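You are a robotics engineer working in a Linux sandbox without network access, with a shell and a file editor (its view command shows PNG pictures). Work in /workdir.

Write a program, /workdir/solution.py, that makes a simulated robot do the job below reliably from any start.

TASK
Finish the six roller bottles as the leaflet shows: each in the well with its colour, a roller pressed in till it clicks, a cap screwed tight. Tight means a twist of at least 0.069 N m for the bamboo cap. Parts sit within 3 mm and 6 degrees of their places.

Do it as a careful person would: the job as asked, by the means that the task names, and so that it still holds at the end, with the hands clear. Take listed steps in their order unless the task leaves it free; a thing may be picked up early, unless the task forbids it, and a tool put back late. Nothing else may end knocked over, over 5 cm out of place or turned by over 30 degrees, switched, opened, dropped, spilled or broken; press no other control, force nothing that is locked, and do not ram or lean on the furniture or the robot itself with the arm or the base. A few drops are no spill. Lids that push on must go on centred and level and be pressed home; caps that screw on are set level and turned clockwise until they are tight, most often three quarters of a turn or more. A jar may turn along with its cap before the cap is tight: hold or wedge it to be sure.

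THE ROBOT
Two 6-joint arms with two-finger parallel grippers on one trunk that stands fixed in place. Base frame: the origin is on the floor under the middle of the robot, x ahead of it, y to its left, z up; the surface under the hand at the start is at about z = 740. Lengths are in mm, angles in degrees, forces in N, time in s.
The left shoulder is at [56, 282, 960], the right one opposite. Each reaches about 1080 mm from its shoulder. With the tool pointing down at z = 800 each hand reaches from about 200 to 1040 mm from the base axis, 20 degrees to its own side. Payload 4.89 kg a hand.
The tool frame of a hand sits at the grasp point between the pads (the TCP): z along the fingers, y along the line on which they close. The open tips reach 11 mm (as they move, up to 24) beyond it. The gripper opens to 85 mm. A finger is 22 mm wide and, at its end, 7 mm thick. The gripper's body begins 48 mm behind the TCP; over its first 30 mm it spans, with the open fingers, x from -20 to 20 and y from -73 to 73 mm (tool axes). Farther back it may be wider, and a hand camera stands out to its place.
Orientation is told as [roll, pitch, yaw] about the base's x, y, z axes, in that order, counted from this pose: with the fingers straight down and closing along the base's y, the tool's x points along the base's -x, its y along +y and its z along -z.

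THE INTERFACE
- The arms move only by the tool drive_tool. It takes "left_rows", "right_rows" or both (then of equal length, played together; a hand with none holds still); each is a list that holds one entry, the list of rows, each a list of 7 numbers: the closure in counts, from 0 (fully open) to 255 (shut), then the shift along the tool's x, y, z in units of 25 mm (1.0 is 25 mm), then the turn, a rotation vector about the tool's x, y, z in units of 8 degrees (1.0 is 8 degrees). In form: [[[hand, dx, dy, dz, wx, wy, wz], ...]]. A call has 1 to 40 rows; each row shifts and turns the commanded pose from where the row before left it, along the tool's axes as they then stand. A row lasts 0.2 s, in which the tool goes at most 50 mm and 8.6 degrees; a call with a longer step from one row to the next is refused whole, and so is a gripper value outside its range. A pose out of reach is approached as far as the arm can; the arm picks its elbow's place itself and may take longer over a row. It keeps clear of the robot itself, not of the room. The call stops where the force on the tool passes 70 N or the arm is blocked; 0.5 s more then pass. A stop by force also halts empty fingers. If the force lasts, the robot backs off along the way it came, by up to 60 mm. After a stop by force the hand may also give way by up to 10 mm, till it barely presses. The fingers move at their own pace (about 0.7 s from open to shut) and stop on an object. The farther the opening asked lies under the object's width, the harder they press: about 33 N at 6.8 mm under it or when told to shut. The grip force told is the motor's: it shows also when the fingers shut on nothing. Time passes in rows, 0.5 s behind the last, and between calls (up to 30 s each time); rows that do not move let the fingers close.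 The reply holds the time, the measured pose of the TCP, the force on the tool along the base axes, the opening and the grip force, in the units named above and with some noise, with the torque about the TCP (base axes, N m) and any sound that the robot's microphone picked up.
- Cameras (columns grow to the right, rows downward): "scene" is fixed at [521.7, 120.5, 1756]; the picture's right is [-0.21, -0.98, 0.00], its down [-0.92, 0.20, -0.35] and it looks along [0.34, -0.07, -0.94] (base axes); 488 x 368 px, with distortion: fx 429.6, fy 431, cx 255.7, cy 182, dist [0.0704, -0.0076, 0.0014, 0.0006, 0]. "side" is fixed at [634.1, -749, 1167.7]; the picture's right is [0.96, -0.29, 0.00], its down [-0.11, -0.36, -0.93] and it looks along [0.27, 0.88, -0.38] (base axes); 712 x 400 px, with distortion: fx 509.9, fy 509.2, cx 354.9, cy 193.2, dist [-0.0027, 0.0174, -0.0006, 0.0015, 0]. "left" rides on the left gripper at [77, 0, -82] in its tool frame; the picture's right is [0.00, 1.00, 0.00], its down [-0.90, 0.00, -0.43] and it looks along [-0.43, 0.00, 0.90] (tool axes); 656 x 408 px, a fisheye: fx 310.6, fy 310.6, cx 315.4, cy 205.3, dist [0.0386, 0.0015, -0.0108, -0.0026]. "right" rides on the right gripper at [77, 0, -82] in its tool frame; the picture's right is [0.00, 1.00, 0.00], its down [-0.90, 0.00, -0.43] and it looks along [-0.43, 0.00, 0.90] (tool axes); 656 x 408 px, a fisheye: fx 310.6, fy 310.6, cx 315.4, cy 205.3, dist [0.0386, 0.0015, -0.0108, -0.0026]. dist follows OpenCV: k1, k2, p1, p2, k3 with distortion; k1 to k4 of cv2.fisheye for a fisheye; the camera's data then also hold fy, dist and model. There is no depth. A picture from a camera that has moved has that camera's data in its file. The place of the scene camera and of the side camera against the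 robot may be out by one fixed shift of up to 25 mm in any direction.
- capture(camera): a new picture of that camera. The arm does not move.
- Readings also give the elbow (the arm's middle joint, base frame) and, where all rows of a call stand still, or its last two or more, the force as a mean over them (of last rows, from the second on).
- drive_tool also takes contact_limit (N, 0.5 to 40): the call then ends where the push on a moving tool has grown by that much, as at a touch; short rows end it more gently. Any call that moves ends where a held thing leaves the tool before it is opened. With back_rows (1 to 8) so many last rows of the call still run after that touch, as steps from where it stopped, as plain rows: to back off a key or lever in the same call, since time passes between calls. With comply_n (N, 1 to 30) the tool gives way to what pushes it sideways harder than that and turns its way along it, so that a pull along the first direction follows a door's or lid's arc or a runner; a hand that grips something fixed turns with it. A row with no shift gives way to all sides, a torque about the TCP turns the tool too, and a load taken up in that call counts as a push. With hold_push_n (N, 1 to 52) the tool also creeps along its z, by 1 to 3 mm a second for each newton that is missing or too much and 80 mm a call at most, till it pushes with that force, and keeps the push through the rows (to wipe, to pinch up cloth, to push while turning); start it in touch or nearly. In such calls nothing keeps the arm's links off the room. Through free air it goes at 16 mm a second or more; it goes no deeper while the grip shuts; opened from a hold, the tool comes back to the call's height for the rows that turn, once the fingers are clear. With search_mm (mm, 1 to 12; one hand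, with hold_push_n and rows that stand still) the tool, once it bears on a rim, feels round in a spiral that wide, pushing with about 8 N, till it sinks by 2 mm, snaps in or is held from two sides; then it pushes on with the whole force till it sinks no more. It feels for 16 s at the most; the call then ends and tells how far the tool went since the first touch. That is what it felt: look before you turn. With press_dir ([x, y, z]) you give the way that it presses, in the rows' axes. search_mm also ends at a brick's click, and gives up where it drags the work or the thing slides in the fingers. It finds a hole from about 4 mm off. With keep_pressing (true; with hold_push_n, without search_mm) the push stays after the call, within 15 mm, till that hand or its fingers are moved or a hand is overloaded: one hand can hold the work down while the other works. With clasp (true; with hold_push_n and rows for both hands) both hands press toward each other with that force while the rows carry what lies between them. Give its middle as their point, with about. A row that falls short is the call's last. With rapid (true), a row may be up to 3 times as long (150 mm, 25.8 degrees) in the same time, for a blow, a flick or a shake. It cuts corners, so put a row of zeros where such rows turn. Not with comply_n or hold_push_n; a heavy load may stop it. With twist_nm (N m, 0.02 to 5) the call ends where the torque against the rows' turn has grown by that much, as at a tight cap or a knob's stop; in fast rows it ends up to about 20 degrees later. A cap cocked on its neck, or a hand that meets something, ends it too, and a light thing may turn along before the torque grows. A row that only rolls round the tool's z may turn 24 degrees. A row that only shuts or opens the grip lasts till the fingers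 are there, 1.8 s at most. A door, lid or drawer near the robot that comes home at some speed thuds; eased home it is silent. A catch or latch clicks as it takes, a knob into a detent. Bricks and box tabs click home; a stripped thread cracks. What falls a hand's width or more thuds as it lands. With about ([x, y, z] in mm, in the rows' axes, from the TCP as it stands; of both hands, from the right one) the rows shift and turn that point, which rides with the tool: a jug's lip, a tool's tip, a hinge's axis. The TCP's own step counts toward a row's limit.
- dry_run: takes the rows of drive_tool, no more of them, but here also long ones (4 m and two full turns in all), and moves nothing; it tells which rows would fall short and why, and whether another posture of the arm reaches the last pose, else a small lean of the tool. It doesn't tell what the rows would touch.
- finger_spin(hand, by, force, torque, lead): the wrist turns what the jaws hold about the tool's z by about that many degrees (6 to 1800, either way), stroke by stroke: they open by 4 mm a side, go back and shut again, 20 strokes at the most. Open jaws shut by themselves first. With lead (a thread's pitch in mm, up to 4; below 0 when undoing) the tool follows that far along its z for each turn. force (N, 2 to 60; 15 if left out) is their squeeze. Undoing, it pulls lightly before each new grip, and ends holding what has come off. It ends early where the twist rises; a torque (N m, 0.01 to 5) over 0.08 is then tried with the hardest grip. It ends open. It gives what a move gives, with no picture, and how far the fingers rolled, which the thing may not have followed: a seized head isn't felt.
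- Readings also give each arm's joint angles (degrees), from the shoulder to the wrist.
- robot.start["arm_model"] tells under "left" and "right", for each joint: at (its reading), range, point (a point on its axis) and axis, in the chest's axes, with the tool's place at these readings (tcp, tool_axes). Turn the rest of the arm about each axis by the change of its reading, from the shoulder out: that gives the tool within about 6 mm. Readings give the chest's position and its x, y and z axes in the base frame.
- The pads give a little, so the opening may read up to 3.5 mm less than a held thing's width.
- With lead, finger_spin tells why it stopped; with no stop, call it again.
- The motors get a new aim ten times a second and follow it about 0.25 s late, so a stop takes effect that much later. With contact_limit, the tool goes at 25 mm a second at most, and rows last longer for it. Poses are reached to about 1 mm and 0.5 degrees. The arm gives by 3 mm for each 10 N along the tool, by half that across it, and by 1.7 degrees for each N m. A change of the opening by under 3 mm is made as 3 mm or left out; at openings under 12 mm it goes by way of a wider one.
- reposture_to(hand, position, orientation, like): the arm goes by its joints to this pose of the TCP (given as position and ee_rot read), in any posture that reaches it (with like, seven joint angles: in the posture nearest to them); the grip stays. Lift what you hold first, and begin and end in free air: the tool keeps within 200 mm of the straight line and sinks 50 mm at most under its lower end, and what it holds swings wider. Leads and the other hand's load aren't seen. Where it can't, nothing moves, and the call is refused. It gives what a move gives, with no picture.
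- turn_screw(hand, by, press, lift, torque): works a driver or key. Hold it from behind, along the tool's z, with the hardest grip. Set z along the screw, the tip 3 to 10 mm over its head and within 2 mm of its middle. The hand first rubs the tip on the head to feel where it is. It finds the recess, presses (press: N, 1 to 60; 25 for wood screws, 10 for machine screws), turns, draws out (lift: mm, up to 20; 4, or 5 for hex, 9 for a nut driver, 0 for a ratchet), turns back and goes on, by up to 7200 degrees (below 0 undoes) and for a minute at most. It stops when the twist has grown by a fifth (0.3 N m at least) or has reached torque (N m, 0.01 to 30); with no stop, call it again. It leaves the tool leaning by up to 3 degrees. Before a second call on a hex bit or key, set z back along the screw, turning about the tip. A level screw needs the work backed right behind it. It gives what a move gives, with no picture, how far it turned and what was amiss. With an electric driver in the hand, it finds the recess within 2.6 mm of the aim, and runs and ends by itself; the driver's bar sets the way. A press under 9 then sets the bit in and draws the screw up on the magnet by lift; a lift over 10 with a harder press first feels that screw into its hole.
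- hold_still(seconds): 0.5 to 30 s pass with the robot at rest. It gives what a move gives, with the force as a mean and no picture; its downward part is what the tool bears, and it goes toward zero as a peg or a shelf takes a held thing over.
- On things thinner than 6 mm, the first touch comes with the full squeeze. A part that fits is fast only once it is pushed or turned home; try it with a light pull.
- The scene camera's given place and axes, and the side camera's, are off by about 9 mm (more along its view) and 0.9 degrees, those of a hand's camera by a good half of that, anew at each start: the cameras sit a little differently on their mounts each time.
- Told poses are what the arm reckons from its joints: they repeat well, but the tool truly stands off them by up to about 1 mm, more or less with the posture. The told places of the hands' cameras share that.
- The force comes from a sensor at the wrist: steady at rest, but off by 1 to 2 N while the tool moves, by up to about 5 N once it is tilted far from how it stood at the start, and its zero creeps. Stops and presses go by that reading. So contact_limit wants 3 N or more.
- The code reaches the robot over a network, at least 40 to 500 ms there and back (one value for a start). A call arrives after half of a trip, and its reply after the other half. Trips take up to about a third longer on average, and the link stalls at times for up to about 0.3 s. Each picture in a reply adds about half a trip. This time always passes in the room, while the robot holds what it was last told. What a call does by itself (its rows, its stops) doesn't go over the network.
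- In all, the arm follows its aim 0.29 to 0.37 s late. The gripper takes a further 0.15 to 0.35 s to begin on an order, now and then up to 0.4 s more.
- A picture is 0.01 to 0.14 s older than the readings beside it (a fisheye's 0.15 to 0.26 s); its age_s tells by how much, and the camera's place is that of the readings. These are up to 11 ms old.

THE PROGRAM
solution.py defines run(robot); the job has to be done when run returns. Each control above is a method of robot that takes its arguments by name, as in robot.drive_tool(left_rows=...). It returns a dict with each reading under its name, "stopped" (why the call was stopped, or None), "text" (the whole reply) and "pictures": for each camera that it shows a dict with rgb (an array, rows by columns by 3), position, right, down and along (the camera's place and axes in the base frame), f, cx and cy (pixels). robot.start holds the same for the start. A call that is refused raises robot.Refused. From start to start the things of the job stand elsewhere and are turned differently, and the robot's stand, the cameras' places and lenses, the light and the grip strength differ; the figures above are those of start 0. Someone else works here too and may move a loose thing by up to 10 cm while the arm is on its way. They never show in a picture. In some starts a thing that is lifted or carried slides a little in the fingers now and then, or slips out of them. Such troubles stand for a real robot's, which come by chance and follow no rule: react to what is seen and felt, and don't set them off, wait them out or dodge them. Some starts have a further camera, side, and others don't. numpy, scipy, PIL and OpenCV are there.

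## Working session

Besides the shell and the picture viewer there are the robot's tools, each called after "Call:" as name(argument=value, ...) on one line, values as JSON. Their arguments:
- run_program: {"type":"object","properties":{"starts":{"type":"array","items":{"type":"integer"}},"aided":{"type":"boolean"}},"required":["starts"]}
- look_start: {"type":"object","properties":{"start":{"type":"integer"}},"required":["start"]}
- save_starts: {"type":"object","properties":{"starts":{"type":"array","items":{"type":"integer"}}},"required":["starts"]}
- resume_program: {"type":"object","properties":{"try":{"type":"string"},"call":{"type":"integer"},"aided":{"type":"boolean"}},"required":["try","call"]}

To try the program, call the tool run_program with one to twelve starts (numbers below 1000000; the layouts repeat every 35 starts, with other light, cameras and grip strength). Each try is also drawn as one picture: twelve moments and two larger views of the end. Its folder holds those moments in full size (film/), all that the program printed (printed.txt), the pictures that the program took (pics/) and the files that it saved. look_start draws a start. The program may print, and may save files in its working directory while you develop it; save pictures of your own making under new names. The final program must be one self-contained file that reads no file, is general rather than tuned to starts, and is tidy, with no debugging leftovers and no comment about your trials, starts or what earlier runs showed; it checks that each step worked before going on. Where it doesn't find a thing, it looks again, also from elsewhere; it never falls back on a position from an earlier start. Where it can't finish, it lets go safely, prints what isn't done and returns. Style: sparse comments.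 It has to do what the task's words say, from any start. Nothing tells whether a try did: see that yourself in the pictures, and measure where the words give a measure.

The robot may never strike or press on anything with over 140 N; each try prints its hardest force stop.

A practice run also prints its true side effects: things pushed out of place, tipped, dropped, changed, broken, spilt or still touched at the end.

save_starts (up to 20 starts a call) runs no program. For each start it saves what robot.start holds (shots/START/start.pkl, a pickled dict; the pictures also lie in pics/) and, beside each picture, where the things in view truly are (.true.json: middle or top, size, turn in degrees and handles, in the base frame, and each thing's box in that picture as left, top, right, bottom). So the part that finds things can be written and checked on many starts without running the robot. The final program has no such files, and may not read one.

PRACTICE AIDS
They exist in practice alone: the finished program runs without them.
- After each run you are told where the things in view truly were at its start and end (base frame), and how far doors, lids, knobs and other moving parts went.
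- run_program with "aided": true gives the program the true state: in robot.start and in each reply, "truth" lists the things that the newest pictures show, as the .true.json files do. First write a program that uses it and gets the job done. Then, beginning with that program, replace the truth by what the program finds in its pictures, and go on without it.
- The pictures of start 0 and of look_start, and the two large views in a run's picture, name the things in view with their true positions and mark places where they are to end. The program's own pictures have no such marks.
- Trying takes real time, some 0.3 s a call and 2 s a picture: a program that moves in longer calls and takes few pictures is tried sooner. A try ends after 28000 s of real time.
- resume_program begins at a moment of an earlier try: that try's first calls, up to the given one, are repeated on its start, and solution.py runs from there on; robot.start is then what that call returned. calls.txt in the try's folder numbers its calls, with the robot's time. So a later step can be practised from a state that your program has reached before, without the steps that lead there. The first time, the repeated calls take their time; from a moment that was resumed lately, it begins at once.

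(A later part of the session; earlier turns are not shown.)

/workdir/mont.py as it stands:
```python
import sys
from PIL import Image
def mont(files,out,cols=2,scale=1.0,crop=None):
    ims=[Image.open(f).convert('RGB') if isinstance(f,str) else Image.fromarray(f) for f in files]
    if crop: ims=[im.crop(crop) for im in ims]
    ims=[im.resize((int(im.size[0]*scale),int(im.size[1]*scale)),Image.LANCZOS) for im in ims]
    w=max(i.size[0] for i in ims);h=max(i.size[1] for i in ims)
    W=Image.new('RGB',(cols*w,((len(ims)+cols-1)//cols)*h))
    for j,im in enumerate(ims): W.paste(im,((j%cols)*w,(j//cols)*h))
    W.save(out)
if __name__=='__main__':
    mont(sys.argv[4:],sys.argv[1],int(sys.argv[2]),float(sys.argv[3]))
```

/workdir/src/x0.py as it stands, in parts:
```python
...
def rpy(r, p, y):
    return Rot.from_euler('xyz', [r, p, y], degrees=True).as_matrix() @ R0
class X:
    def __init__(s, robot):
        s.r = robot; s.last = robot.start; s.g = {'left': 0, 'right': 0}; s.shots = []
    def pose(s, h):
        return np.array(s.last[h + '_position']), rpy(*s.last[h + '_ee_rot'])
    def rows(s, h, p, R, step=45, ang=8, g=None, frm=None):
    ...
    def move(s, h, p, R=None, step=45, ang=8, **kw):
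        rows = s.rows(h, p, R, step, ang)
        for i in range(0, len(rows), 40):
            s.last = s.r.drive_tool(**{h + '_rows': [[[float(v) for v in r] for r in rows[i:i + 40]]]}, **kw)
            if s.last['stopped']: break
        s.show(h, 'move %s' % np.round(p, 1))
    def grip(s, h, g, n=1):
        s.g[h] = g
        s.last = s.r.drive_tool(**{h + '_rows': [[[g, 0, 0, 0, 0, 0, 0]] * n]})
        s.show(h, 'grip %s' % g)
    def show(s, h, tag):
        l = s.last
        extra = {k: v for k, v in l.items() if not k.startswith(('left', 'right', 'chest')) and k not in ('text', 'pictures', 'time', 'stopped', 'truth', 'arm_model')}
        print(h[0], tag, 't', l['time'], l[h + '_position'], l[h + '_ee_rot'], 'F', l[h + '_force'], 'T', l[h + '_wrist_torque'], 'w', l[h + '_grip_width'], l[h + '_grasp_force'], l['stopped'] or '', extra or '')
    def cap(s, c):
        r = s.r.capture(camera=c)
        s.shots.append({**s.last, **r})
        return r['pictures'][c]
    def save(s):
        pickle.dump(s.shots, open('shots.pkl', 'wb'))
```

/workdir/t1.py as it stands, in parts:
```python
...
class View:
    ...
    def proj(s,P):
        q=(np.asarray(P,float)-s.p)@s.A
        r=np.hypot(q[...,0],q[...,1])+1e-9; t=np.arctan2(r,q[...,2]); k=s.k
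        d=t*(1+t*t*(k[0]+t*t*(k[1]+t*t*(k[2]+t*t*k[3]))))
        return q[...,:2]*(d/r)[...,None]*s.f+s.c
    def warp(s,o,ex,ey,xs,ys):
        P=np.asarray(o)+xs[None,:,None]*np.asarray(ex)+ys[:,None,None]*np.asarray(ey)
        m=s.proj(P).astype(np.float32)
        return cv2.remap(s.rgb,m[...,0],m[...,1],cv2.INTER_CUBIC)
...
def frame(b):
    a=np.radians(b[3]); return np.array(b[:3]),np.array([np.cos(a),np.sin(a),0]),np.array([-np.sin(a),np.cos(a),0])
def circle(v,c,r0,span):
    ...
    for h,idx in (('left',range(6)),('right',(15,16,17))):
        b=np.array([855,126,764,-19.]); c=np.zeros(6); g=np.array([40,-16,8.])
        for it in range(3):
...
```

```bash
cd /workdir && cat > t2.py <<'EOF'
from t1 import *
S=pickle.load(open('runs/005_start0/shots.pkl','rb'))+pickle.load(open('runs/004_start0/shots.pkl','rb'))
st=pickle.load(open('shots/0/start.pkl','rb'))
S+= [{**st,'pictures':{h:st['pictures'][h]}} for h in ('left','right')]
R0=np.diag([-1.,1,-1])
An=np.array([[0,1,0],[-.9026,0,-.4305],[-.4305,0,.9026]]).T
if __name__=='__main__':
  for i,s in enumerate(S):
    h=list(s['pictures'])[0]
    if h=='side': continue
    v=View(s['pictures'][h]); R=Rot.from_euler('xyz',s[h+'_ee_rot'],degrees=True).as_matrix()@R0
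    print(i,h,s[h+'_position'],s[h+'_ee_rot'],(v.p-s[h+'_position']-R@[77,0,-82]).round(1),np.degrees(Rot.from_matrix(v.A@An.T@R.T).as_rotvec()).round(2))
  out={}
  for h,idx in (('left',[0,1,2,3,4,5,24,26,27,35]),('right',(15,16,17,28))):
        b=np.array([855,126,764,-19.]); c=np.zeros(6); g=np.array([41.5,-17,8.])
        for it in range(3):
            obs=[]
            for i in idx:
                v=View(S[i]['pictures'][h],c); o,ex,ey=frame(b)
                for k in range(6):
                    for j,r0 in ((1,8),(2,10.5)):
                        P=o+ex*(k-2.5)*g[0]+ey*g[j]
                        if not (20<v.proj(P)[1]<400 and 20<v.proj(P)[0]<630): continue
                        cc,r,q=circle(v,P,r0,6 if it==0 else 2.5)
                        if q>0.8: obs.append((i,k,j,v.proj(cc),r))
            def res(x):
                o,ex,ey=frame(x[:4]); g=[*x[4:6],8]; V={i:View(S[i]['pictures'][h],x[6:]) for i in idx}
                return np.concatenate([V[i].proj(o+ex*(k-2.5)*g[0]+ey*g[j])-px for i,k,j,px,r in obs])
            f=least_squares(res,np.r_[b,g[:2],c],loss='soft_l1',f_scale=0.5); b,g[:2],c=f.x[:4],f.x[4:6],f.x[6:]
        print(h,len(obs),b.round(2),g.round(2),c.round(2),'rms',f.fun.std(),[np.median([o[4] for o in obs if o[2]==j]) for j in (1,2)])
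        print([(i,np.mean([r for r,o in zip(f.fun.reshape(-1,2),obs) if o[0]==i],0).round(2).tolist()) for i in idx])
        out[h]=c
  pickle.dump(out,open('cal0.pkl','wb'))
EOF
python3 t2.py
```

```text
0 left [841.2, 166.7, 846.9] [-0.1, 25.0, 69.9] [ 0.8  0.3 -1.3] [-0.17  0.03 -0.1 ]
1 left [823.7, 116.1, 851.4] [-0.1, -10.0, 70.1] [ 1.1  0.3 -1.5] [-0.1   0.02 -0.02]
2 left [837.7, 134.7, 863.1] [0.1, 10.1, 0.0] [ 1.   0.6 -1.4] [-0.16  0.02 -0.06]
3 left [825.9, 142.9, 862.1] [-0.2, -0.1, -59.8] [ 0.8  0.4 -1.4] [-0.12  0.05 -0.08]
4 left [818.4, 103.5, 857.4] [0.1, 25.3, -110.1] [ 1.4  0.4 -1.4] [-0.14  0.04 -0.1 ]
5 left [839.1, 159.4, 858.9] [-0.1, -10.2, -110.2] [ 0.9 -0.  -1.2] [-0.12  0.02 -0.1 ]
6 left [846.5, 258.2, 875.8] [0.0, -10.2, 0.2] [ 1.5  0.3 -1.1] [-0.14  0.01 -0.11]
7 left [840.4, 252.2, 818.9] [0.1, -50.0, 10.0] [ 1.6  0.5 -0.9] [-0.15 -0.   -0.1 ]
8 left [600.7, 102.3, 1005.5] [-0.5, -63.9, -89.4] [ 1.  -0.3 -0.8] [-0.09  0.02 -0.11]
9 left [600.6, 102.4, 1005.5] [-0.5, -63.9, -89.4] [ 1.1 -0.3 -0.8] [-0.09  0.03 -0.1 ]
10 left [600.6, 102.4, 1005.5] [-0.5, -63.9, -89.4] [ 1.  -0.4 -0.8] [-0.09  0.03 -0.1 ]
11 right [600.0, -50.0, 900.2] [-0.1, -0.1, 90.0] [-0.3  0.4 -0.9] [-0.11  0.01 -0.01]
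12 left [600.7, 102.4, 1005.5] [-0.5, -63.9, -89.4] [ 0.9 -0.3 -0.8] [-0.09  0.03 -0.1 ]
13 left [600.7, 102.4, 1005.5] [-0.5, -63.9, -89.4] [ 0.9 -0.4 -0.8] [-0.09  0.03 -0.1 ]
14 right [599.9, -50.2, 899.9] [0.1, -0.4, -90.1] [-0.4  0.  -0.5] [-0.12 -0.04 -0.04]
15 right [783.1, 130.9, 850.9] [0.1, -10.3, 69.9] [-0.7  0.4 -0.5] [-0.1  -0.02 -0.1 ]
16 right [764.8, 149.6, 859.9] [-0.2, -10.2, 0.0] [-0.7  0.4 -0.3] [-0.13  0.03 -0.07]
17 right [788.6, 142.5, 861.7] [-1.4, -1.2, 104.8] [-0.4  0.4 -0.5] [-0.11 -0.    0.  ]
18 right [695.6, -96.4, 779.2] [-0.1, 25.0, 13.9] [-0.7  0.2 -0.5] [-0.15 -0.05  0.01]
19 right [666.1, -110.3, 802.2] [0.0, -19.9, 103.9] [-0.4  0.7 -0.7] [-0.11  0.01 -0.02]
20 right [662.7, -97.9, 801.4] [-0.2, -20.0, -75.7] [-0.6  0.1 -0.5] [-0.15  0.   -0.02]
21 right [875.5, -149.5, 809.0] [0.3, 13.9, 6.4] [-0.6  0.5 -0.7] [-0.07 -0.01 -0.04]
22 right [869.4, -193.4, 818.6] [0.3, -34.9, 96.8] [-0.6  0.7 -0.3] [-0.13 -0.02 -0.1 ]
23 right [839.3, -122.6, 910.8] [-0.2, 25.1, 89.9] [-0.7  0.2 -0.4] [-0.17  0.01 -0.05]
24 left [899.7, 199.9, 930.1] [0.1, -29.8, -4.9] [ 1.2  0.6 -1.9] [-0.23 -0.14 -0.04]
25 left [985.1, 160.6, 879.8] [-0.2, -35.0, -5.2] [ 1.2 -0.1 -0.8] [-0.15 -0.03 -0.03]
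26 left [850.3, 128.6, 860.2] [-0.2, -0.1, 70.1] [ 0.8  0.4 -1.7] [-0.13  0.06 -0.13]
27 left [849.6, 280.1, 850.5] [0.3, -20.1, -0.2] [ 1.3  0.2 -1.2] [-0.12  0.02  0.04]
28 right [799.5, -180.1, 949.7] [-0.1, 10.0, 0.0] [-0.6 -0.3 -0.7] [-0.11 -0.02 -0.04]
29 right [664.6, -103.8, 790.5] [0.0, 0.0, 0.0] [-0.5  0.2 -0.1] [-0.06  0.09 -0.05]
31 right [694.1, -103.8, 760.2] [0.1, 20.0, 0.1] [-0.8  0.3 -0.7] [-0.16  0.08 -0.07]
32 right [840.5, -140.4, 789.6] [0.1, -0.1, 0.1] [-1.2  0.1 -0.8] [-0.12 -0.12 -0.06]
33 right [840.0, -140.4, 790.1] [0.0, -0.2, 89.7] [-0.8  0.7 -0.5] [-0.17 -0.02 -0.13]
35 left [566.5, 271.1, 1044.2] [0.0, -0.1, 0.0] [ 1.   0.1 -1.6] [-0.11  0.04 -0.02]
36 right [584.6, -204.9, 1038.9] [0.1, 0.1, 0.0] [-0.2  0.4 -0.5] [-0.16  0.01 -0.08]
left 100 [856.36 125.19 763.35 -18.94] [ 40.11 -16.01   8.  ] [-1.13 -2.35  4.75  0.07  0.12 -0.32] rms 0.26802607634971093 [np.float64(8.117315970768722), np.float64(10.527281814788145)]
[(0, [-0.08, -0.17]), (1, [0.21, 0.1]), (2, [-0.11, -0.06]), (3, [0.24, 0.15]), (4, [-0.27, 0.06]), (5, [0.03, -0.14]), (24, [-0.12, -0.37]), (26, [-0.16, 0.22]), (27, [0.21, 0.01]), (35, [0.66, 0.16])]
right 40 [853.73 125.69 765.73 -18.7 ] [ 40.03 -15.87   8.  ] [-6.6   0.02  1.6   0.3  -0.26 -0.2 ] rms 0.14613088921170617 [np.float64(8.19030573206131), np.float64(10.385157001987604)]
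[(15, [-0.09, 0.06]), (16, [0.03, -0.06]), (17, [0.06, -0.01]), (28, [-0.0, 0.0])]
```

```bash
cd /workdir && python3 - <<'EOF'
s=open('t2.py').read()
s=s.replace("if __name__=='__main__':\n","""for s in S:
    h=list(s['pictures'])[0]
    if h=='side': continue
    R=Rot.from_euler('xyz',s[h+'_ee_rot'],degrees=True).as_matrix()@R0; p=s['pictures'][h]
    p['position']=s[h+'_position']+R@[77,0,-82]; p['right'],p['down'],p['along']=(R@An).T
if __name__=='__main__':
""").replace("    print(i,h,s[h+'_position']","    #print(i,h,s[h+'_position']").replace("g=[*x[4:6],8]","g=[40,-16,8]").replace("[41.5,-17,8.]","[40,-16,8.]")
open('t2.py','w').write(s)
EOF
python3 t2.py; cat > t3.py <<'EOF'
from t2 import *
from mont import mont
cal=pickle.load(open('cal0.pkl','rb'))
def V(i):
    h=list(S[i]['pictures'])[0]; return View(S[i]['pictures'][h],cal[h])
def grid(v,o,ex,ey,x0,x1,y0,y1,sc,st):
    xs=np.arange(x0,x1,1/sc); ys=np.arange(y1,y0,-1/sc)
    im=v.warp(o,ex,ey,xs,ys).copy()
    for x in range(int(np.ceil(x0/st))*st,x1,st):
        for y in range(int(np.ceil(y0/st))*st,y1,st):
            cv2.circle(im,(int((x-x0)*sc),int((y1-y)*sc)),1,(255,0,0),-1)
    for x in range(int(np.ceil(x0/st/2))*st*2,x1,2*st): cv2.putText(im,str(x),(int((x-x0)*sc)-8,12),0,0.4,(0,255,0))
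    for y in range(int(np.ceil(y0/st))*st,y1,st): cv2.putText(im,str(y),(0,int((y1-y)*sc)+4),0,0.4,(0,255,0))
    return im
if __name__=='__main__':
    a=grid(V(8),[600,-50,900],[-1,0,0],[0,0,1],-80,120,-40,160,3,10)
    b=grid(V(10),[600,-50,900],[-1,0,0],[0,0,1],-100,100,-40,160,3,10)
    c=grid(V(7),[873,258,740],[-.17,.98,0],[0,0,1],-37,37,-5,70,8,5)
    d=grid(V(18),[664,-104,747],[.24,-.97,0],[.97,.24,0],-20,20,-20,20,15,2)
    e=grid(V(23),[850,-160,748],[0,-1,0],[1,0,0],-150,150,-150,150,2,20)
    f=grid(V(28),[850,-160,748],[0,-1,0],[1,0,0],-150,150,-150,150,2,20)
    mont([a,b,c,d,e,f],'v/a.png',3)
EOF
python3 t3.py
```

```text
left 2 [865.47 112.49 762.38 -18.74] [ 29.21 -33.2    8.  ] [ 12.01 -12.8    9.09  -0.85  -3.17  -2.23] rms 3.5783888840182034e-08 [np.float64(nan), np.float64(10.386217722616879)]
[(0, nan), (1, nan), (2, nan), (3, nan), (4, nan), (5, nan), (24, nan), (26, nan), (27, nan), (35, [-0.0, 0.0])]
numpy/_core/fromnumeric.py:3860: RuntimeWarning: Mean of empty slice.
  return _methods._mean(a, axis=axis, dtype=dtype,
numpy/_core/_methods.py:144: RuntimeWarning: invalid value encountered in scalar divide
  ret = ret.dtype.type(ret / rcount)
Traceback (most recent call last):
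  File "/workdir/t2.py", line 34, in <module>
    f=least_squares(res,np.r_[b,g[:2],c],loss='soft_l1',f_scale=0.5); b,g[:2],c=f.x[:4],f.x[4:6],f.x[6:]
  File "/workdir/t2.py", line 33, in res
    return np.concatenate([V[i].proj(o+ex*(k-2.5)*g[0]+ey*g[j])-px for i,k,j,px,r in obs])
           ~~~~~~~~~~~~~~^^^^^^^^^^^^^^^^^^^^^^^^^^^^^^^^^^^^^^^^^^^^^^^^^^^^^^^^^^^^^^^^^
ValueError: need at least one array to concatenate
```

View /workdir/v/a.png

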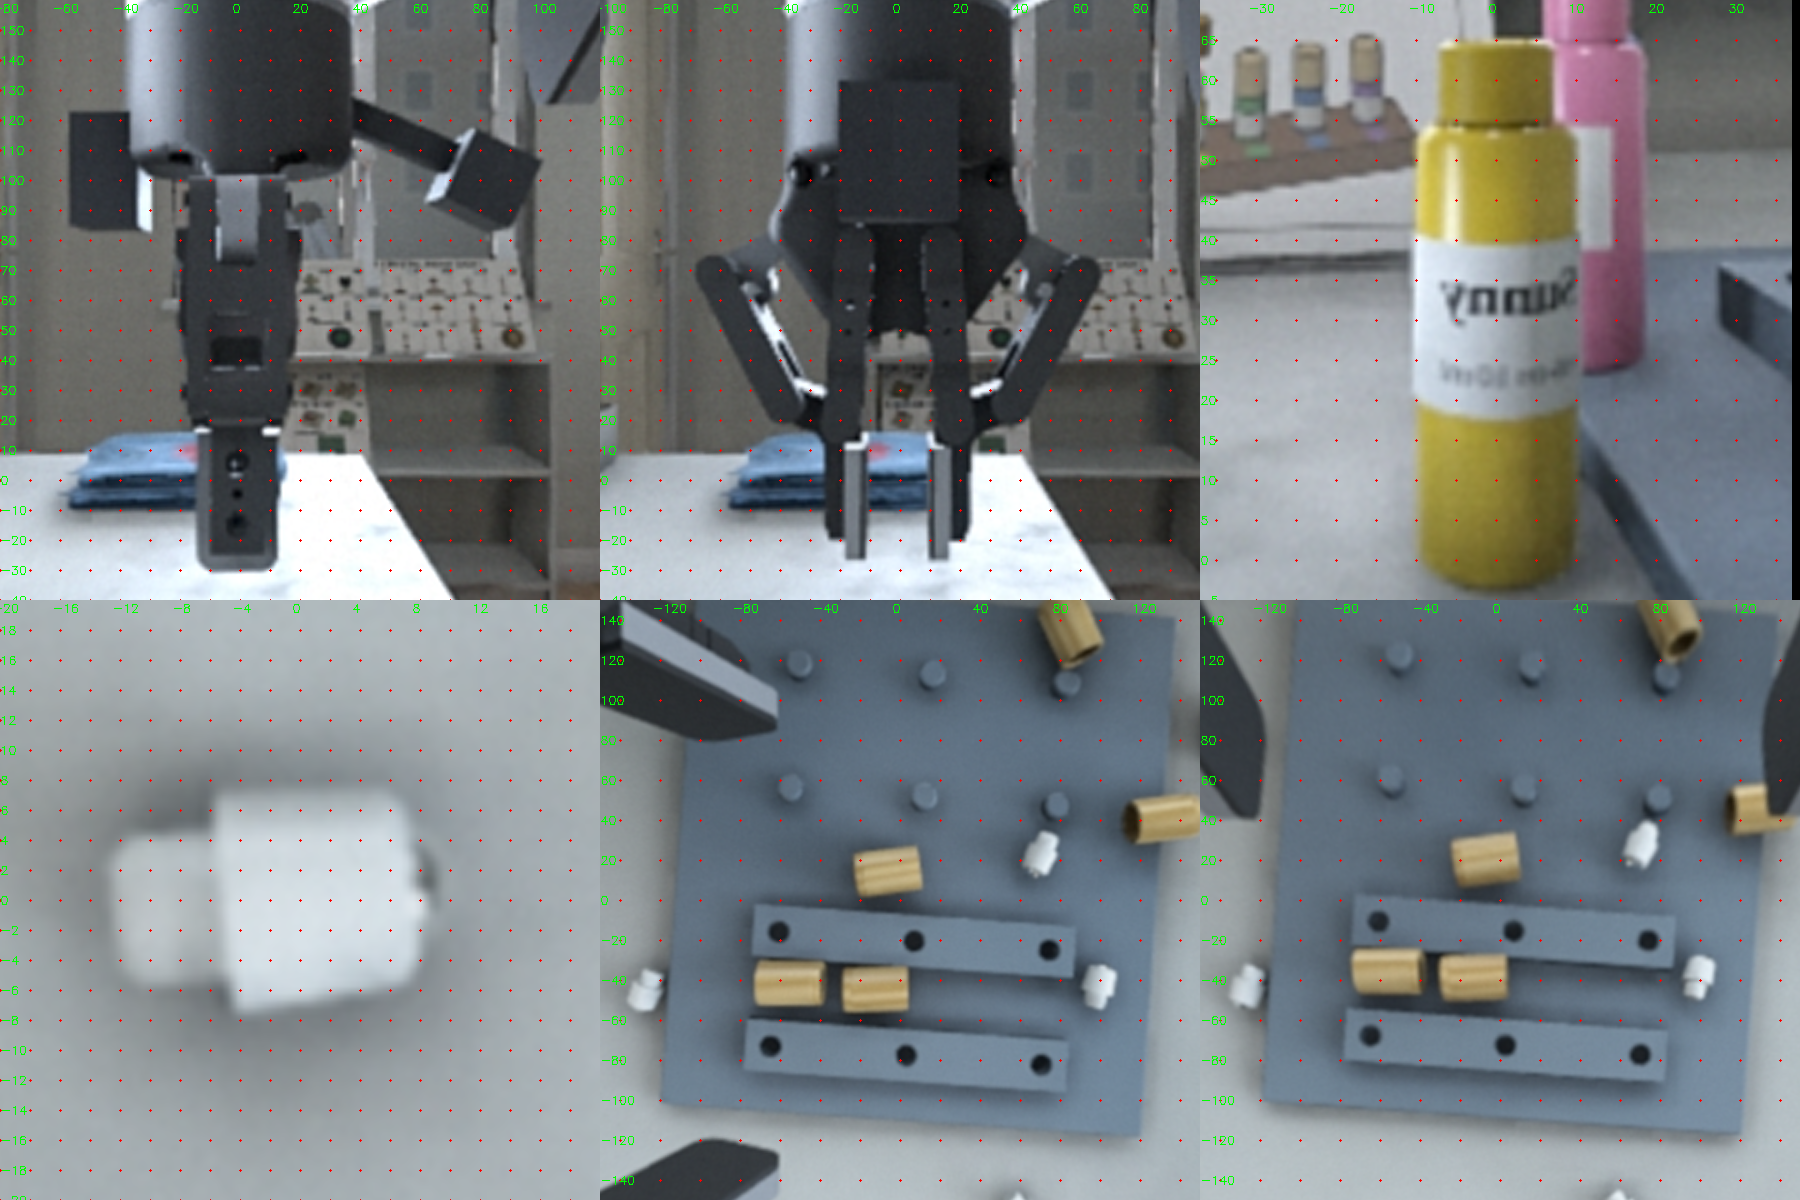

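```bash
cd /workdir
cat >> src/x0.py <<'EOF'
def G(w): return int(round(np.clip(255 * (1 - w / 85.6), 0, 255)))
def tip(w): return 11 + np.sqrt(57.5**2 - (w / 2 - 5.5)**2) - 44
UP = np.array([0, 0, 1.0])
def tr(x, key):
    print('   truth', [(t['name'][:9], t['centre'], t['yaw'], t['tilt']) for t in x.last.get('truth', []) if key(t)])
def look(x, h, target, yaw, pitch, dist):
    R = rpy(0, pitch, yaw)
    along = R @ np.array([-0.43, 0, 0.903])
    p = np.array(target) - dist * along - R @ np.array([77, 0, -82])
    x.move(h, p, R)
    x.last = x.r.hold_still(seconds=0.5)
    x.cap(h)
def near(p, r=40): return lambda t: np.hypot(t['centre'][0] - p[0], t['centre'][1] - p[1]) < r
EOF
cat src/x0.py > solution.py; cat >> solution.py <<'EOF'
def run(robot):
    x = X(robot); L, Rr = 'left', 'right'
    x.move(Rr, [600, -350, 1000])
    R = rpy(0, 0, -19)
    x.move(L, [855.2, 125.3, 860], R); x.move(L, [855.2, 125.3, 765], R); x.grip(L, 255)
    x.move(L, [855.2, 125.3, 800], R, step=20)
    R = rpy(0, 0, -90)
    x.move(L, [700, 125, 800], rpy(0, 0, -19)); x.move(L, [580, 80, 800], R); x.move(L, [580, 80, 770], R); x.move(L, [580, 80, 760], R, contact_limit=5)
    x.grip(L, 0); x.move(L, [580, 80, 900], R); tr(x, near([580, 80]))
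    R = rpy(0, 0, -45)
    x.g[L] = G(40)
    x.move(L, [873, 258, 900], R); x.move(L, [873, 258, 795], R); x.grip(L, 255); tr(x, near([873, 258], 20)); x.move(L, [873, 258, 880], R); x.cap(L)
    w = np.array([588, 60, 0.])
    R = rpy(0, 0, -90)
    x.move(L, w + 880 * UP, R); x.move(L, w + 826 * UP, R); x.cap(L); x.move(L, w + 824 * UP, R); tr(x, near(w))
    x.move(L, w + 790 * UP, R, step=3, contact_limit=5); tr(x, near(w))
    x.last = robot.drive_tool(left_rows=[[[255, 0, 0, 0, 0, 0, 0]] * 5], hold_push_n=15, search_mm=4); x.show(L, 'search'); print(x.last['text'][:200]); tr(x, near(w))
    x.grip(L, G(40)); x.move(L, w + 900 * UP, R); tr(x, near(w))
    look(x, L, w + 800 * UP, -60, -40, 230)
    # roller: top towards -y
    u = np.array([np.sin(np.radians(-166)), -np.cos(np.radians(-166)), 0]); u = -u if u[1] > 0 else u
    c = np.array([664, -104, 747.])
    yaw = np.degrees(np.arctan2(-u[1], -u[0]))
    R = rpy(0, -45, yaw)
    corner = c + 3.5 * u - 5.5 * UP
    p = corner - R @ np.array([11, 0, 24.4])
    x.g[Rr] = G(30)
    x.move(Rr, p + 60 * UP, R); x.cap(Rr); x.move(Rr, p + 10 * UP, R); x.move(Rr, p, R, contact_limit=5); x.grip(Rr, 255); tr(x, near(c))
    x.move(Rr, p + 120 * UP, R); x.cap(Rr); tr(x, near(c))
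    off = R.T @ (c - p); print(off)
    R2 = rpy(0, 45, yaw + 30)
    x.move(Rr, w + 850 * UP - R2 @ off, R2); x.cap(L); x.cap(Rr); tr(x, near(w))
    x.save()
EOF
```

```text
(no output)
```

Call:
run_program(starts=[0], aided=true)

```text
start 0: the program ran to its end; ended at 57 s after 37 calls; force stops 0; side effects: roll ball0 is still touched; picture: runs/006_start0/film.png
truly, at the start (base frame, mm): bottle block middle [855.0, 126.0, 752.0], turned -19.0 degrees; purple roller bottle middle [885.0, 331.0, 780.0], turned 93.0 degrees; blue roller bottle middle [983.0, 301.0, 780.0], turned 77.0 degrees; green roller bottle middle [987.0, 493.0, 780.0], turned -130.0 degrees; yellow roller bottle middle [873.0, 258.0, 772.0], turned -92.0 degrees; orange roller bottle middle [969.0, 409.0, 780.0], turned 159.0 degrees; pink roller bottle middle [924.0, 283.0, 780.0], turned 11.0 degrees; steel roller middle [664.0, -104.0, 747.0], turned -166.0 degrees; bamboo cap middle [864.0, -156.0, 758.0], turned 7.0 degrees; steel roller middle [694.0, -222.0, 747.0], turned 106.0 degrees; bamboo cap middle [812.0, -110.0, 758.0], turned -1.0 degrees; steel roller middle [806.0, -35.0, 747.0], turned 66.0 degrees; bamboo cap middle [937.0, -329.0, 750.0], turned -96.0 degrees; steel roller middle [1070.0, -187.0, 747.0], turned -159.0 degrees; bamboo cap middle [981.0, -243.0, 758.0], turned 114.0 degrees; steel roller middle [872.0, -229.0, 755.0], turned 84.0 degrees
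truly, at the end (base frame, mm): bottle block middle [580.0, 80.0, 752.0], turned -90.0 degrees; purple roller bottle middle [885.0, 331.0, 780.0], turned 93.0 degrees; blue roller bottle middle [983.0, 301.0, 780.0], turned 77.0 degrees; green roller bottle middle [987.0, 493.0, 780.0], turned -130.0 degrees; yellow roller bottle middle [587.0, 59.0, 778.0], turned -137.0 degrees; orange roller bottle middle [969.0, 409.0, 780.0], turned 159.0 degrees; pink roller bottle middle [924.0, 283.0, 780.0], turned 11.0 degrees; steel roller middle [597.0, 38.0, 849.0], turned -83.0 degrees; bamboo cap middle [864.0, -156.0, 758.0], turned 7.0 degrees; steel roller middle [694.0, -222.0, 747.0], turned 106.0 degrees; bamboo cap middle [812.0, -110.0, 758.0], turned -1.0 degrees; steel roller middle [806.0, -35.0, 747.0], turned 66.0 degrees; bamboo cap middle [937.0, -329.0, 750.0], turned -96.0 degrees; steel roller middle [1070.0, -187.0, 747.0], turned -159.0 degrees; bamboo cap middle [981.0, -243.0, 758.0], turned 114.0 degrees; steel roller middle [872.0, -229.0, 755.0], turned 84.0 degrees
the commanded pose now lies on the row's line, as far along as the tool got"}
   truth [('bottle bl', [579.0, 81.0, 752.0], -90.0, 0), ('yellow ro', [588.0, 60.0, 795.0], -137.0, 0)]
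l search t 36.2 [586.7, 59.6, 800.6] [-0.1, 0.0, -90.1] F [-0.6, -0.5, 2.5] T [0.09, -0.11, 0.03] w 20.0 32.5 stopped in row 5 (left hand): it sank and bears again, or is held from two sides; the commanded pose is now the measured one {'the left tool went since the first touch': [-0.8, -0.4, -17.3], 'stopped in row 5 (left hand)': 'it sank and bears again, or is held from two sides; the commanded pose is now the measured one'}
time: 36.2
left_position: [586.7, 59.6, 800.6]
left_ee_rot: [-0.1, 0.0, -90.1]
left_force: [-0.6, -0.5, 2.5]
left_mean force: [-1.91, 1.22, 7.79]
left_wrist_torque: [0.09, -0.11, 0.03]
left_grip_width
   truth [('bottle bl', [580.0, 80.0, 752.0], -90.0, 0), ('yellow ro', [587.0, 59.0, 778.0], -137.0, 0)]
l grip 136 t 38.0 [586.6, 59.6, 800.5] [-0.1, 0.0, -90.1] F [-0.7, -0.5, 1.1] T [0.07, -0.11, 0.03] w 39.6 0.1  
l move [588.  60. 900.] t 39.4 [588.2, 60.7, 900.3] [0.0, -0.1, -90.1] F [-0.7, 0.7, 0.4] T [-0.1, -0.1, 0.01] w 39.6 0.2  
   truth [('bottle bl', [580.0, 80.0, 752.0], -90.0, 0), ('yellow ro', [587.0, 59.0, 778.0], -137.0, 0)]
l move [539.2 144.5 882.2] t 41.6 [539.3, 143.3, 882.0] [0.1, -40.2, -59.8] F [1.2, 2.9, -0.6] T [-0.39, 0.06, -0.22] w 39.6 0.1  
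r move [ 667.1 -116.6  826.5] t 46.7 [667.1, -116.3, 826.6] [0.3, -45.0, 103.9] F [2.0, -1.3, -0.4] T [0.21, 0.2, 0.19] w 30.0 0.0  
r move [ 667.1 -116.6  776.5] t 48.3 [667.2, -116.4, 776.9] [-0.3, -44.8, 104.3] F [2.0, -1.0, -0.3] T [0.18, 0.21, 0.21] w 30.0 0.0  
r move [ 667.1 -116.6  766.5] t 49.6 [667.3, -116.3, 766.2] [0.0, -45.5, 104.0] F [2.2, -1.2, 0.2] T [0.14, 0.2, 0.22] w 30.0 0.1  
r grip 255 t 51.2 [667.2, -116.2, 766.1] [0.0, -45.4, 104.0] F [2.0, -1.3, 0.1] T [0.17, 0.19, 0.19] w 13.6 32.7  
   truth [('steel rol', [664.0, -104.0, 747.0], -168.0, 94)]
r move [ 667.1 -116.6  886.5] t 52.9 [667.2, -117.1, 886.8] [-0.1, -44.9, 103.8] F [1.3, -1.3, -0.5] T [0.22, 0.14, 0.09] w 13.6 33.3  
   truth [('steel rol', [664.0, -105.0, 867.0], -167.0, 93)]
[ 4.63603897e+00 -2.69407718e-14  2.29857864e+01]
r move [574.4  74.  863. ] t 56.2 [585.3, 50.4, 865.8] [-2.9, 34.0, 129.2] F [-1.5, 0.0, -0.4] T [-0.03, -0.2, 0.07] w 13.6 33.2  
   truth [('bottle bl', [580.0, 80.0, 752.0], -90.0, 0), ('yellow ro', [587.0, 59.0, 778.0], -137.0, 0), ('steel rol', [597.0, 38.0, 850.0], -83.0, 14)]
```

```bash
cd /workdir && sed -n '5,5p;10,24p' runs/006_start0/printed.txt | cut -c1-330; python3 mont.py v/a.png 3 1 $(ls runs/006_start0/pics/*.png | tail -6)
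```

```text
l move [855.2 125.3 800. ] t 9.1 [855.2, 125.1, 799.9] [0.2, 0.0, -19.0] F [0.3, 0.5, -1.6] T [-0.07, 0.03, 0.02] w 58.0 32.4  
l grip 0 t 17.2 [579.5, 80.4, 765.7] [-0.1, 0.0, -89.9] F [-0.4, 0.0, 1.0] T [0.0, -0.04, 0.03] w 85.2 0.0  
l move [580  80 900] t 18.6 [580.0, 79.3, 900.3] [0.0, 0.3, -90.3] F [-0.7, 1.0, 0.1] T [-0.12, -0.1, 0.02] w 85.2 0.0  
   truth [('bottle bl', [579.0, 81.0, 752.0], -90.0, 0)]
l move [873 258 900] t 21.3 [873.5, 258.4, 899.9] [-0.1, -0.2, -45.1] F [-0.2, 0.0, -0.1] T [0.0, -0.03, -0.01] w 39.6 0.0  
l move [873 258 795] t 22.8 [872.6, 257.6, 794.4] [-0.1, -0.2, -45.2] F [0.2, -0.1, 0.7] T [0.03, 0.02, 0.04] w 39.6 0.1  
l grip 255 t 24.4 [872.4, 257.9, 794.8] [0.0, -0.1, -45.0] F [-0.1, -0.1, 0.5] T [0.02, 0.01, 0.04] w 20.0 32.8  
   truth [('yellow ro', [873.0, 258.0, 772.0], -92.0, 1)]
l move [873 258 880] t 25.6 [872.9, 257.9, 880.2] [-0.1, 0.0, -45.0] F [0.4, -0.1, -0.7] T [0.05, 0.08, 0.03] w 20.0 32.4  
l move [588.  60. 880.] t 28.5 [587.8, 58.5, 879.2] [-0.1, 0.1, -89.8] F [0.2, 0.5, 0.1] T [-0.05, 0.04, 0.05] w 20.0 33.6  
l move [588.  60. 826.] t 29.7 [588.8, 60.8, 825.5] [0.2, 0.1, -90.2] F [-0.5, -0.4, 0.6] T [0.07, -0.08, 0.03] w 20.0 32.6  
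l move [588.  60. 824.] t 31.0 [587.5, 59.8, 824.8] [-0.3, 0.2, -89.7] F [-0.6, 0.6, 0.5] T [-0.08, -0.09, 0.05] w 20.0 32.2  
   truth [('bottle bl', [579.0, 81.0, 752.0], -90.0, 0), ('yellow ro', [587.0, 60.0, 802.0], -137.0, 0)]
l move [588.  60. 790.] t 32.6 [587.9, 59.9, 818.2] [-0.2, 0.2, -89.7] F [-0.2, 0.1, 0.6] T [0.08, 0.0, 0.03] w 20.0 33.2 stopped in row 5 (left hand): the force on the tool changed by as much as was asked; the commanded pose now lies on the row's line, as far along as the tool got {'stopped in row 5 (left hand)': "the force on 
   truth [('bottle bl', [579.0, 81.0, 752.0], -90.0, 0), ('yellow ro', [588.0, 60.0, 795.0], -137.0, 0)]
l search t 36.2 [586.7, 59.6, 800.6] [-0.1, 0.0, -90.1] F [-0.6, -0.5, 2.5] T [0.09, -0.11, 0.03] w 20.0 32.5 stopped in row 5 (left hand): it sank and bears again, or is held from two sides; the commanded pose is now the measured one {'the left tool went since the first touch': [-0.8, -0.4, -17.3], 'stopped in row 5 (left hand)
```

View /workdir/v/a.png

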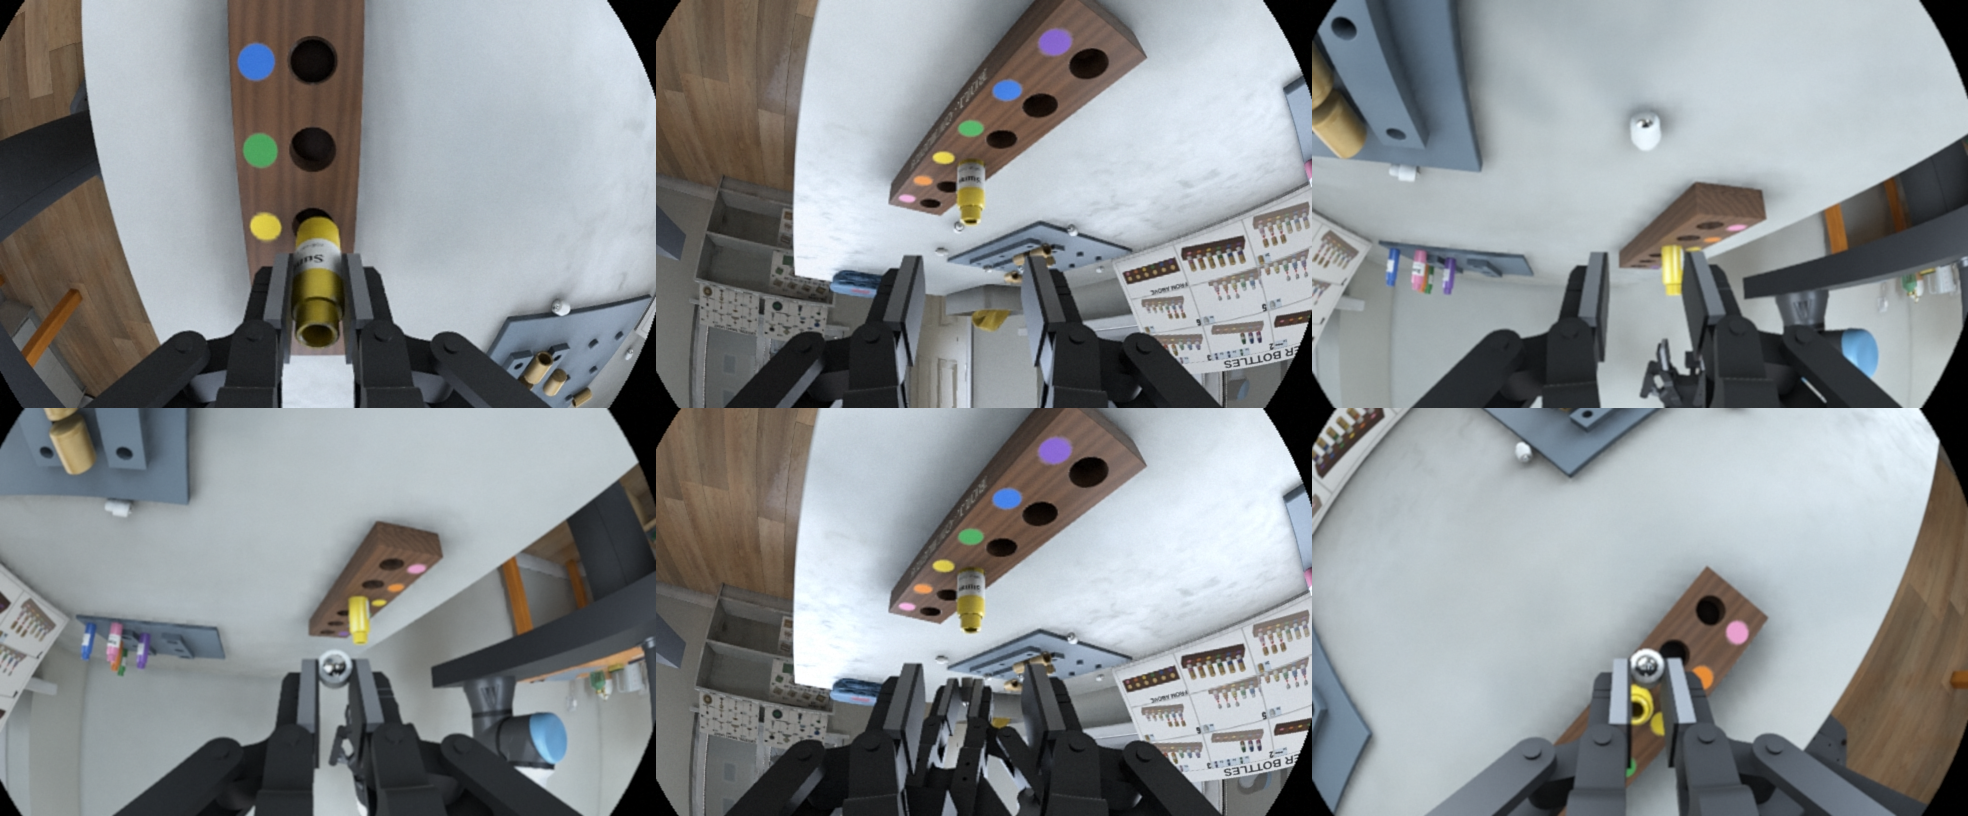

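```bash
cd /workdir
python3 - <<'EOF'
s=open('src/x0.py').read()
s=s.replace("s.shots = []\n","s.shots = []; s.cmd = {}\n")
s=s.replace("        rows = s.rows(h, p, R, step, ang)\n","        frm = s.cmd.get(h) or s.pose(h)\n        R = frm[1] if R is None else R\n        rows = s.rows(h, p, R, step, ang, frm=frm)\n")
s=s.replace("        s.show(h, 'move %s' % np.round(p, 1))","        e = s.pose(h)[0] - p\n        s.cmd[h] = None if s.last['stopped'] or np.linalg.norm(e) > 5 else (np.array(p, float), R)\n        s.show(h, 'move e%s' % np.round(e, 1))")
s=s.replace("'chest')) and","'chest', 'stopped')) and").replace("l['stopped'] or ''","(l['stopped'] or '')[11:110]")
s+='''
def call(x, h, rows, tag, **kw):
    x.last = x.r.drive_tool(**{h + '_rows': [[[float(v) for v in r] for r in rows]]}, **kw); x.cmd[h] = None; x.show(h, tag)
'''
open('src/x0.py','w').write(s)
EOF
cat src/x0.py > solution.py; cat >> solution.py <<'EOF'
def run(robot):
    x = X(robot); L, Rr = 'left', 'right'
    x.g[Rr] = 255
    w = np.array([587, 59.5, 0.]); nr = lambda t: near(w)(t) and 'block' not in t['name']
    off = np.array([4.64, 0, 22.99])
    R2 = rpy(0, 45, 180)
    x.move(L, [600, 400, 950], rpy(0, -40, -80))
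    x.move(Rr, w + 850 * UP - R2 @ off, R2); tr(x, nr)
    look(x, L, w + 810 * UP, -80, -45, 260)
    x.move(Rr, w + 826 * UP - R2 @ off + [1, 1, 0], R2); x.cap(L); x.cap(Rr); tr(x, nr)
    d = [float(v) for v in R2.T @ -UP]
    call(x, Rr, [[255, 0, 0, 0, 0, 0, 0]] * 5, 'search', hold_push_n=12, search_mm=3, press_dir=d); tr(x, nr); x.cap(L)
    call(x, Rr, [[255, 0, 0, 0, 0, 0, 0]] * 10, 'push', hold_push_n=20, press_dir=d); tr(x, nr); x.cap(L)
    x.grip(Rr, G(25)); tr(x, nr)
    x.move(Rr, w + 880 * UP - R2 @ off, R2); tr(x, nr); x.cap(L)
    x.g[Rr] = 255
    R = rpy(0, 0, 90)
    x.move(Rr, w + 865 * UP, R)
    x.move(Rr, w + 840 * UP, R, step=2, contact_limit=4); tr(x, nr)
    for F in (10, 20, 30, 40, 50):
        call(x, Rr, [[255, 0, 0, 0, 0, 0, 0]] * 8, 'push %d' % F, hold_push_n=F); tr(x, nr)
    x.move(Rr, w + 900 * UP, R); x.cap(L); tr(x, nr)
    x.move(L, [600, 400, 950], rpy(0, -40, -80))
    # cap, top towards +y
    u = np.array([np.sin(np.radians(7)), -np.cos(np.radians(7)), 0])
    c = np.array([864, -156, 758.5]); nc = near(c, 20)
    yaw = np.degrees(np.arctan2(-u[1], -u[0]))
    R = rpy(0, -45, yaw)
    x.g[Rr] = G(34)
    x.move(Rr, c + 100 * UP, R); x.cap(Rr)
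    x.save()
EOF
```

```text
(no output)
```

Call:
resume_program(try="006_start0", call=37, aided=true)

```text
start 0: the program ran to its end; ended at 117 s after 27 calls; force stops 0; side effects: none; picture: runs/007_start0/film.png
truly, at the start (base frame, mm): bottle block middle [855.0, 126.0, 752.0], turned -19.0 degrees; purple roller bottle middle [885.0, 331.0, 780.0], turned 93.0 degrees; blue roller bottle middle [983.0, 301.0, 780.0], turned 77.0 degrees; green roller bottle middle [987.0, 493.0, 780.0], turned -130.0 degrees; yellow roller bottle middle [873.0, 258.0, 772.0], turned -92.0 degrees; orange roller bottle middle [969.0, 409.0, 780.0], turned 159.0 degrees; pink roller bottle middle [924.0, 283.0, 780.0], turned 11.0 degrees; steel roller middle [664.0, -104.0, 747.0], turned -166.0 degrees; bamboo cap middle [864.0, -156.0, 758.0], turned 7.0 degrees; steel roller middle [694.0, -222.0, 747.0], turned 106.0 degrees; bamboo cap middle [812.0, -110.0, 758.0], turned -1.0 degrees; steel roller middle [806.0, -35.0, 747.0], turned 66.0 degrees; bamboo cap middle [937.0, -329.0, 750.0], turned -96.0 degrees; steel roller middle [1070.0, -187.0, 747.0], turned -159.0 degrees; bamboo cap middle [981.0, -243.0, 758.0], turned 114.0 degrees; steel roller middle [872.0, -229.0, 755.0], turned 84.0 degrees
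truly, at the end (base frame, mm): bottle block middle [580.0, 80.0, 752.0], turned -90.0 degrees; purple roller bottle middle [885.0, 331.0, 780.0], turned 93.0 degrees; blue roller bottle middle [983.0, 301.0, 780.0], turned 77.0 degrees; green roller bottle middle [987.0, 493.0, 780.0], turned -130.0 degrees; yellow roller bottle middle [587.0, 60.0, 778.0], turned -138.0 degrees; orange roller bottle middle [969.0, 409.0, 780.0], turned 159.0 degrees; pink roller bottle middle [924.0, 283.0, 780.0], turned 11.0 degrees; steel roller middle [587.0, 60.0, 814.0], turned -34.0 degrees; bamboo cap middle [864.0, -156.0, 758.0], turned 7.0 degrees; steel roller middle [694.0, -222.0, 747.0], turned 106.0 degrees; bamboo cap middle [812.0, -110.0, 758.0], turned -1.0 degrees; steel roller middle [806.0, -35.0, 747.0], turned 66.0 degrees; bamboo cap middle [937.0, -329.0, 750.0], turned -96.0 degrees; steel roller middle [1070.0, -187.0, 747.0], turned -159.0 degrees; bamboo cap middle [981.0, -243.0, 758.0], turned 114.0 degrees; steel roller middle [872.0, -229.0, 755.0], turned 84.0 degrees
4.0, 4)]
r grip 181 t 89.8 [570.8, 60.5, 826.6] [-0.5, 46.4, 179.9] F [-1.8, 0.0, -1.0] T [-0.02, -0.28, -0.02] w 24.0 0.0  
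   truth [('yellow ro', [587.0, 60.0, 778.0], -138.0, 0), ('steel rol', [587.0, 60.0, 814.0], -34.0, 0)]
r move e[ 2.2 -1.2 -9.9] t 91.0 [569.7, 58.3, 883.1] [0.2, 43.9, -179.6] F [-1.1, -0.7, -1.2] T [0.05, -0.22, 0.03] w 24.0 0.0  
   truth [('yellow ro', [587.0, 60.0, 778.0], -138.0, 0), ('steel rol', [587.0, 60.0, 814.0], -34.0, 0)]
r move e[-0.5  0.1 -0.2] t 94.8 [586.5, 59.6, 864.8] [0.1, 0.4, 89.9] F [0.1, 0.5, 0.0] T [-0.08, 0.02, -0.01] w 0.0 25.3  
r move e[-0.6  0.3  8.6] t 97.7 [586.4, 59.8, 848.6] [0.1, 0.4, 90.0] F [0.4, -0.2, 0.2] T [0.02, 0.07, -0.01] w 0.0 24.6 row 11 (right hand): the force on the tool changed by as much as was asked; the commanded pose now  
   truth [('yellow ro', [587.0, 60.0, 778.0], -138.0, 0), ('steel rol', [587.0, 60.0, 814.0], -34.0, 0)]
r push 10 t 100.1 [587.2, 60.3, 848.3] [-0.1, 0.3, 90.0] F [-0.7, -0.6, 9.5] T [-0.01, 0.04, -0.01] w 0.0 23.0  
   truth [('yellow ro', [587.0, 60.0, 778.0], -138.0, 0), ('steel rol', [587.0, 60.0, 814.0], -34.0, 1)]
r push 20 t 102.5 [588.2, 61.1, 848.1] [-0.3, 0.2, 89.9] F [-1.5, -1.0, 19.6] T [-0.05, 0.03, -0.01] w 0.0 22.9  
   truth [('yellow ro', [588.0, 60.0, 778.0], -138.0, 1), ('steel rol', [588.0, 61.0, 814.0], -34.0, 1)]
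r push 30 t 105.0 [588.5, 60.9, 848.0] [-0.5, 0.1, 90.0] F [-3.2, -1.6, 31.8] T [-0.08, 0.08, 0.0] w 0.0 23.2  
   truth [('yellow ro', [588.0, 60.0, 778.0], -138.0, 1), ('steel rol', [589.0, 61.0, 814.0], -34.0, 1)]
r push 40 t 107.4 [588.5, 61.4, 848.0] [-0.6, 0.0, 90.0] F [-3.5, -2.4, 39.7] T [-0.11, 0.08, -0.01] w 0.0 23.1  
   truth [('yellow ro', [588.0, 60.0, 778.0], -138.0, 1), ('steel rol', [589.0, 61.0, 814.0], -34.0, 2)]
r push 50 t 109.9 [588.8, 61.5, 847.9] [-0.8, 0.0, 90.0] F [-4.8, -3.6, 49.9] T [-0.12, 0.09, 0.0] w 0.0 23.1  
   truth [('yellow ro', [588.0, 60.0, 778.0], -138.0, 2), ('steel rol', [589.0, 61.0, 814.0], -34.0, 2)]
r move e[ -1.3  -1.7 -25. ] t 111.1 [585.7, 57.8, 875.0] [0.9, 0.2, 89.9] F [0.1, 0.0, -0.6] T [-0.01, 0.02, -0.01] w 0.0 24.7  
   truth [('yellow ro', [587.0, 60.0, 778.0], -138.0, 0), ('steel rol', [587.0, 60.0, 814.0], -34.0, 0)]
l move e[-0.7  0.4  0.7] t 113.2 [599.3, 400.4, 950.7] [-0.3, -39.7, -79.8] F [1.4, 3.3, -0.8] T [-0.44, 0.11, -0.14] w 84.8 0.0  
r move e[ 0.1  1.2 -0.7] t 116.5 [864.1, -154.8, 857.8] [0.1, -45.0, 96.9] F [1.4, -0.4, -0.4] T [0.12, 0.15, 0.15] w 34.0 0.1
```

```bash
cd /workdir && sed -n '1,10p' runs/007_start0/printed.txt | cut -c1-400; python3 -c "
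from mont import mont;import glob
f=sorted(glob.glob('runs/007_start0/pics/*.png'));print(f)
mont(f[:8],'v/a.png',4,2,crop=(215,110,435,330))"
```

```text
l move e[-1.   0.4  0.5] t 59.0 [599.0, 400.4, 950.5] [0.2, -40.0, -80.2] F [1.7, 2.6, -0.8] T [-0.35, 0.13, -0.19] w 84.8 0.0  
r move e[-0.3  0.1  1.2] t 61.2 [567.2, 59.6, 864.2] [0.0, 45.4, -179.7] F [-1.4, -0.7, -0.7] T [0.05, -0.23, 0.06] w 13.6 32.9  
   truth [('yellow ro', [587.0, 59.0, 778.0], -137.0, 0), ('steel rol', [587.0, 60.0, 851.0], -34.0, 4)]
l move e[-0.8  0.6  0.3] t 63.2 [563.2, 190.7, 893.7] [-0.2, -44.7, -79.9] F [1.9, 3.8, -0.7] T [-0.46, 0.17, -0.22] w 84.8 0.1  
r move e[0.1 0.4 0.4] t 65.7 [568.6, 60.9, 839.4] [0.0, 45.4, -179.8] F [-1.8, -1.0, -0.9] T [0.07, -0.28, 0.08] w 13.6 32.7  
   truth [('yellow ro', [587.0, 59.0, 778.0], -137.0, 0), ('steel rol', [589.0, 61.0, 827.0], -34.0, 4)]
r search t 84.4 [570.8, 60.3, 828.1] [-0.5, 45.7, 179.1] F [-3.9, 0.8, 8.3] T [0.09, -0.32, 0.05] w 13.6 33.8  {'the right tool went since the first touch': [2.2, -1.0, 0.2]}
   truth [('yellow ro', [589.0, 60.0, 778.0], -138.0, 4), ('steel rol', [591.0, 60.0, 816.0], -35.0, 3)]
r push t 87.6 [571.0, 60.4, 826.7] [-0.5, 46.4, 179.9] F [-4.8, -1.0, 19.7] T [0.09, -0.55, 0.05] w 13.6 32.6  {'heard': 'snap'}
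   truth [('yellow ro', [589.0, 60.0, 778.0], -137.0, 4), ('steel rol', [591.0, 60.0, 815.0], -34.0, 4)]
['runs/007_start0/pics/047_right.png', 'runs/007_start0/pics/054_left.png', 'runs/007_start0/pics/056_left.png', 'runs/007_start0/pics/057_right.png', 'runs/007_start0/pics/060_left.png', 'runs/007_start0/pics/062_left.png', 'runs/007_start0/pics/066_left.png', 'runs/007_start0/pics/078_left.png', 'runs/007_start0/pics/081_right.png']
```

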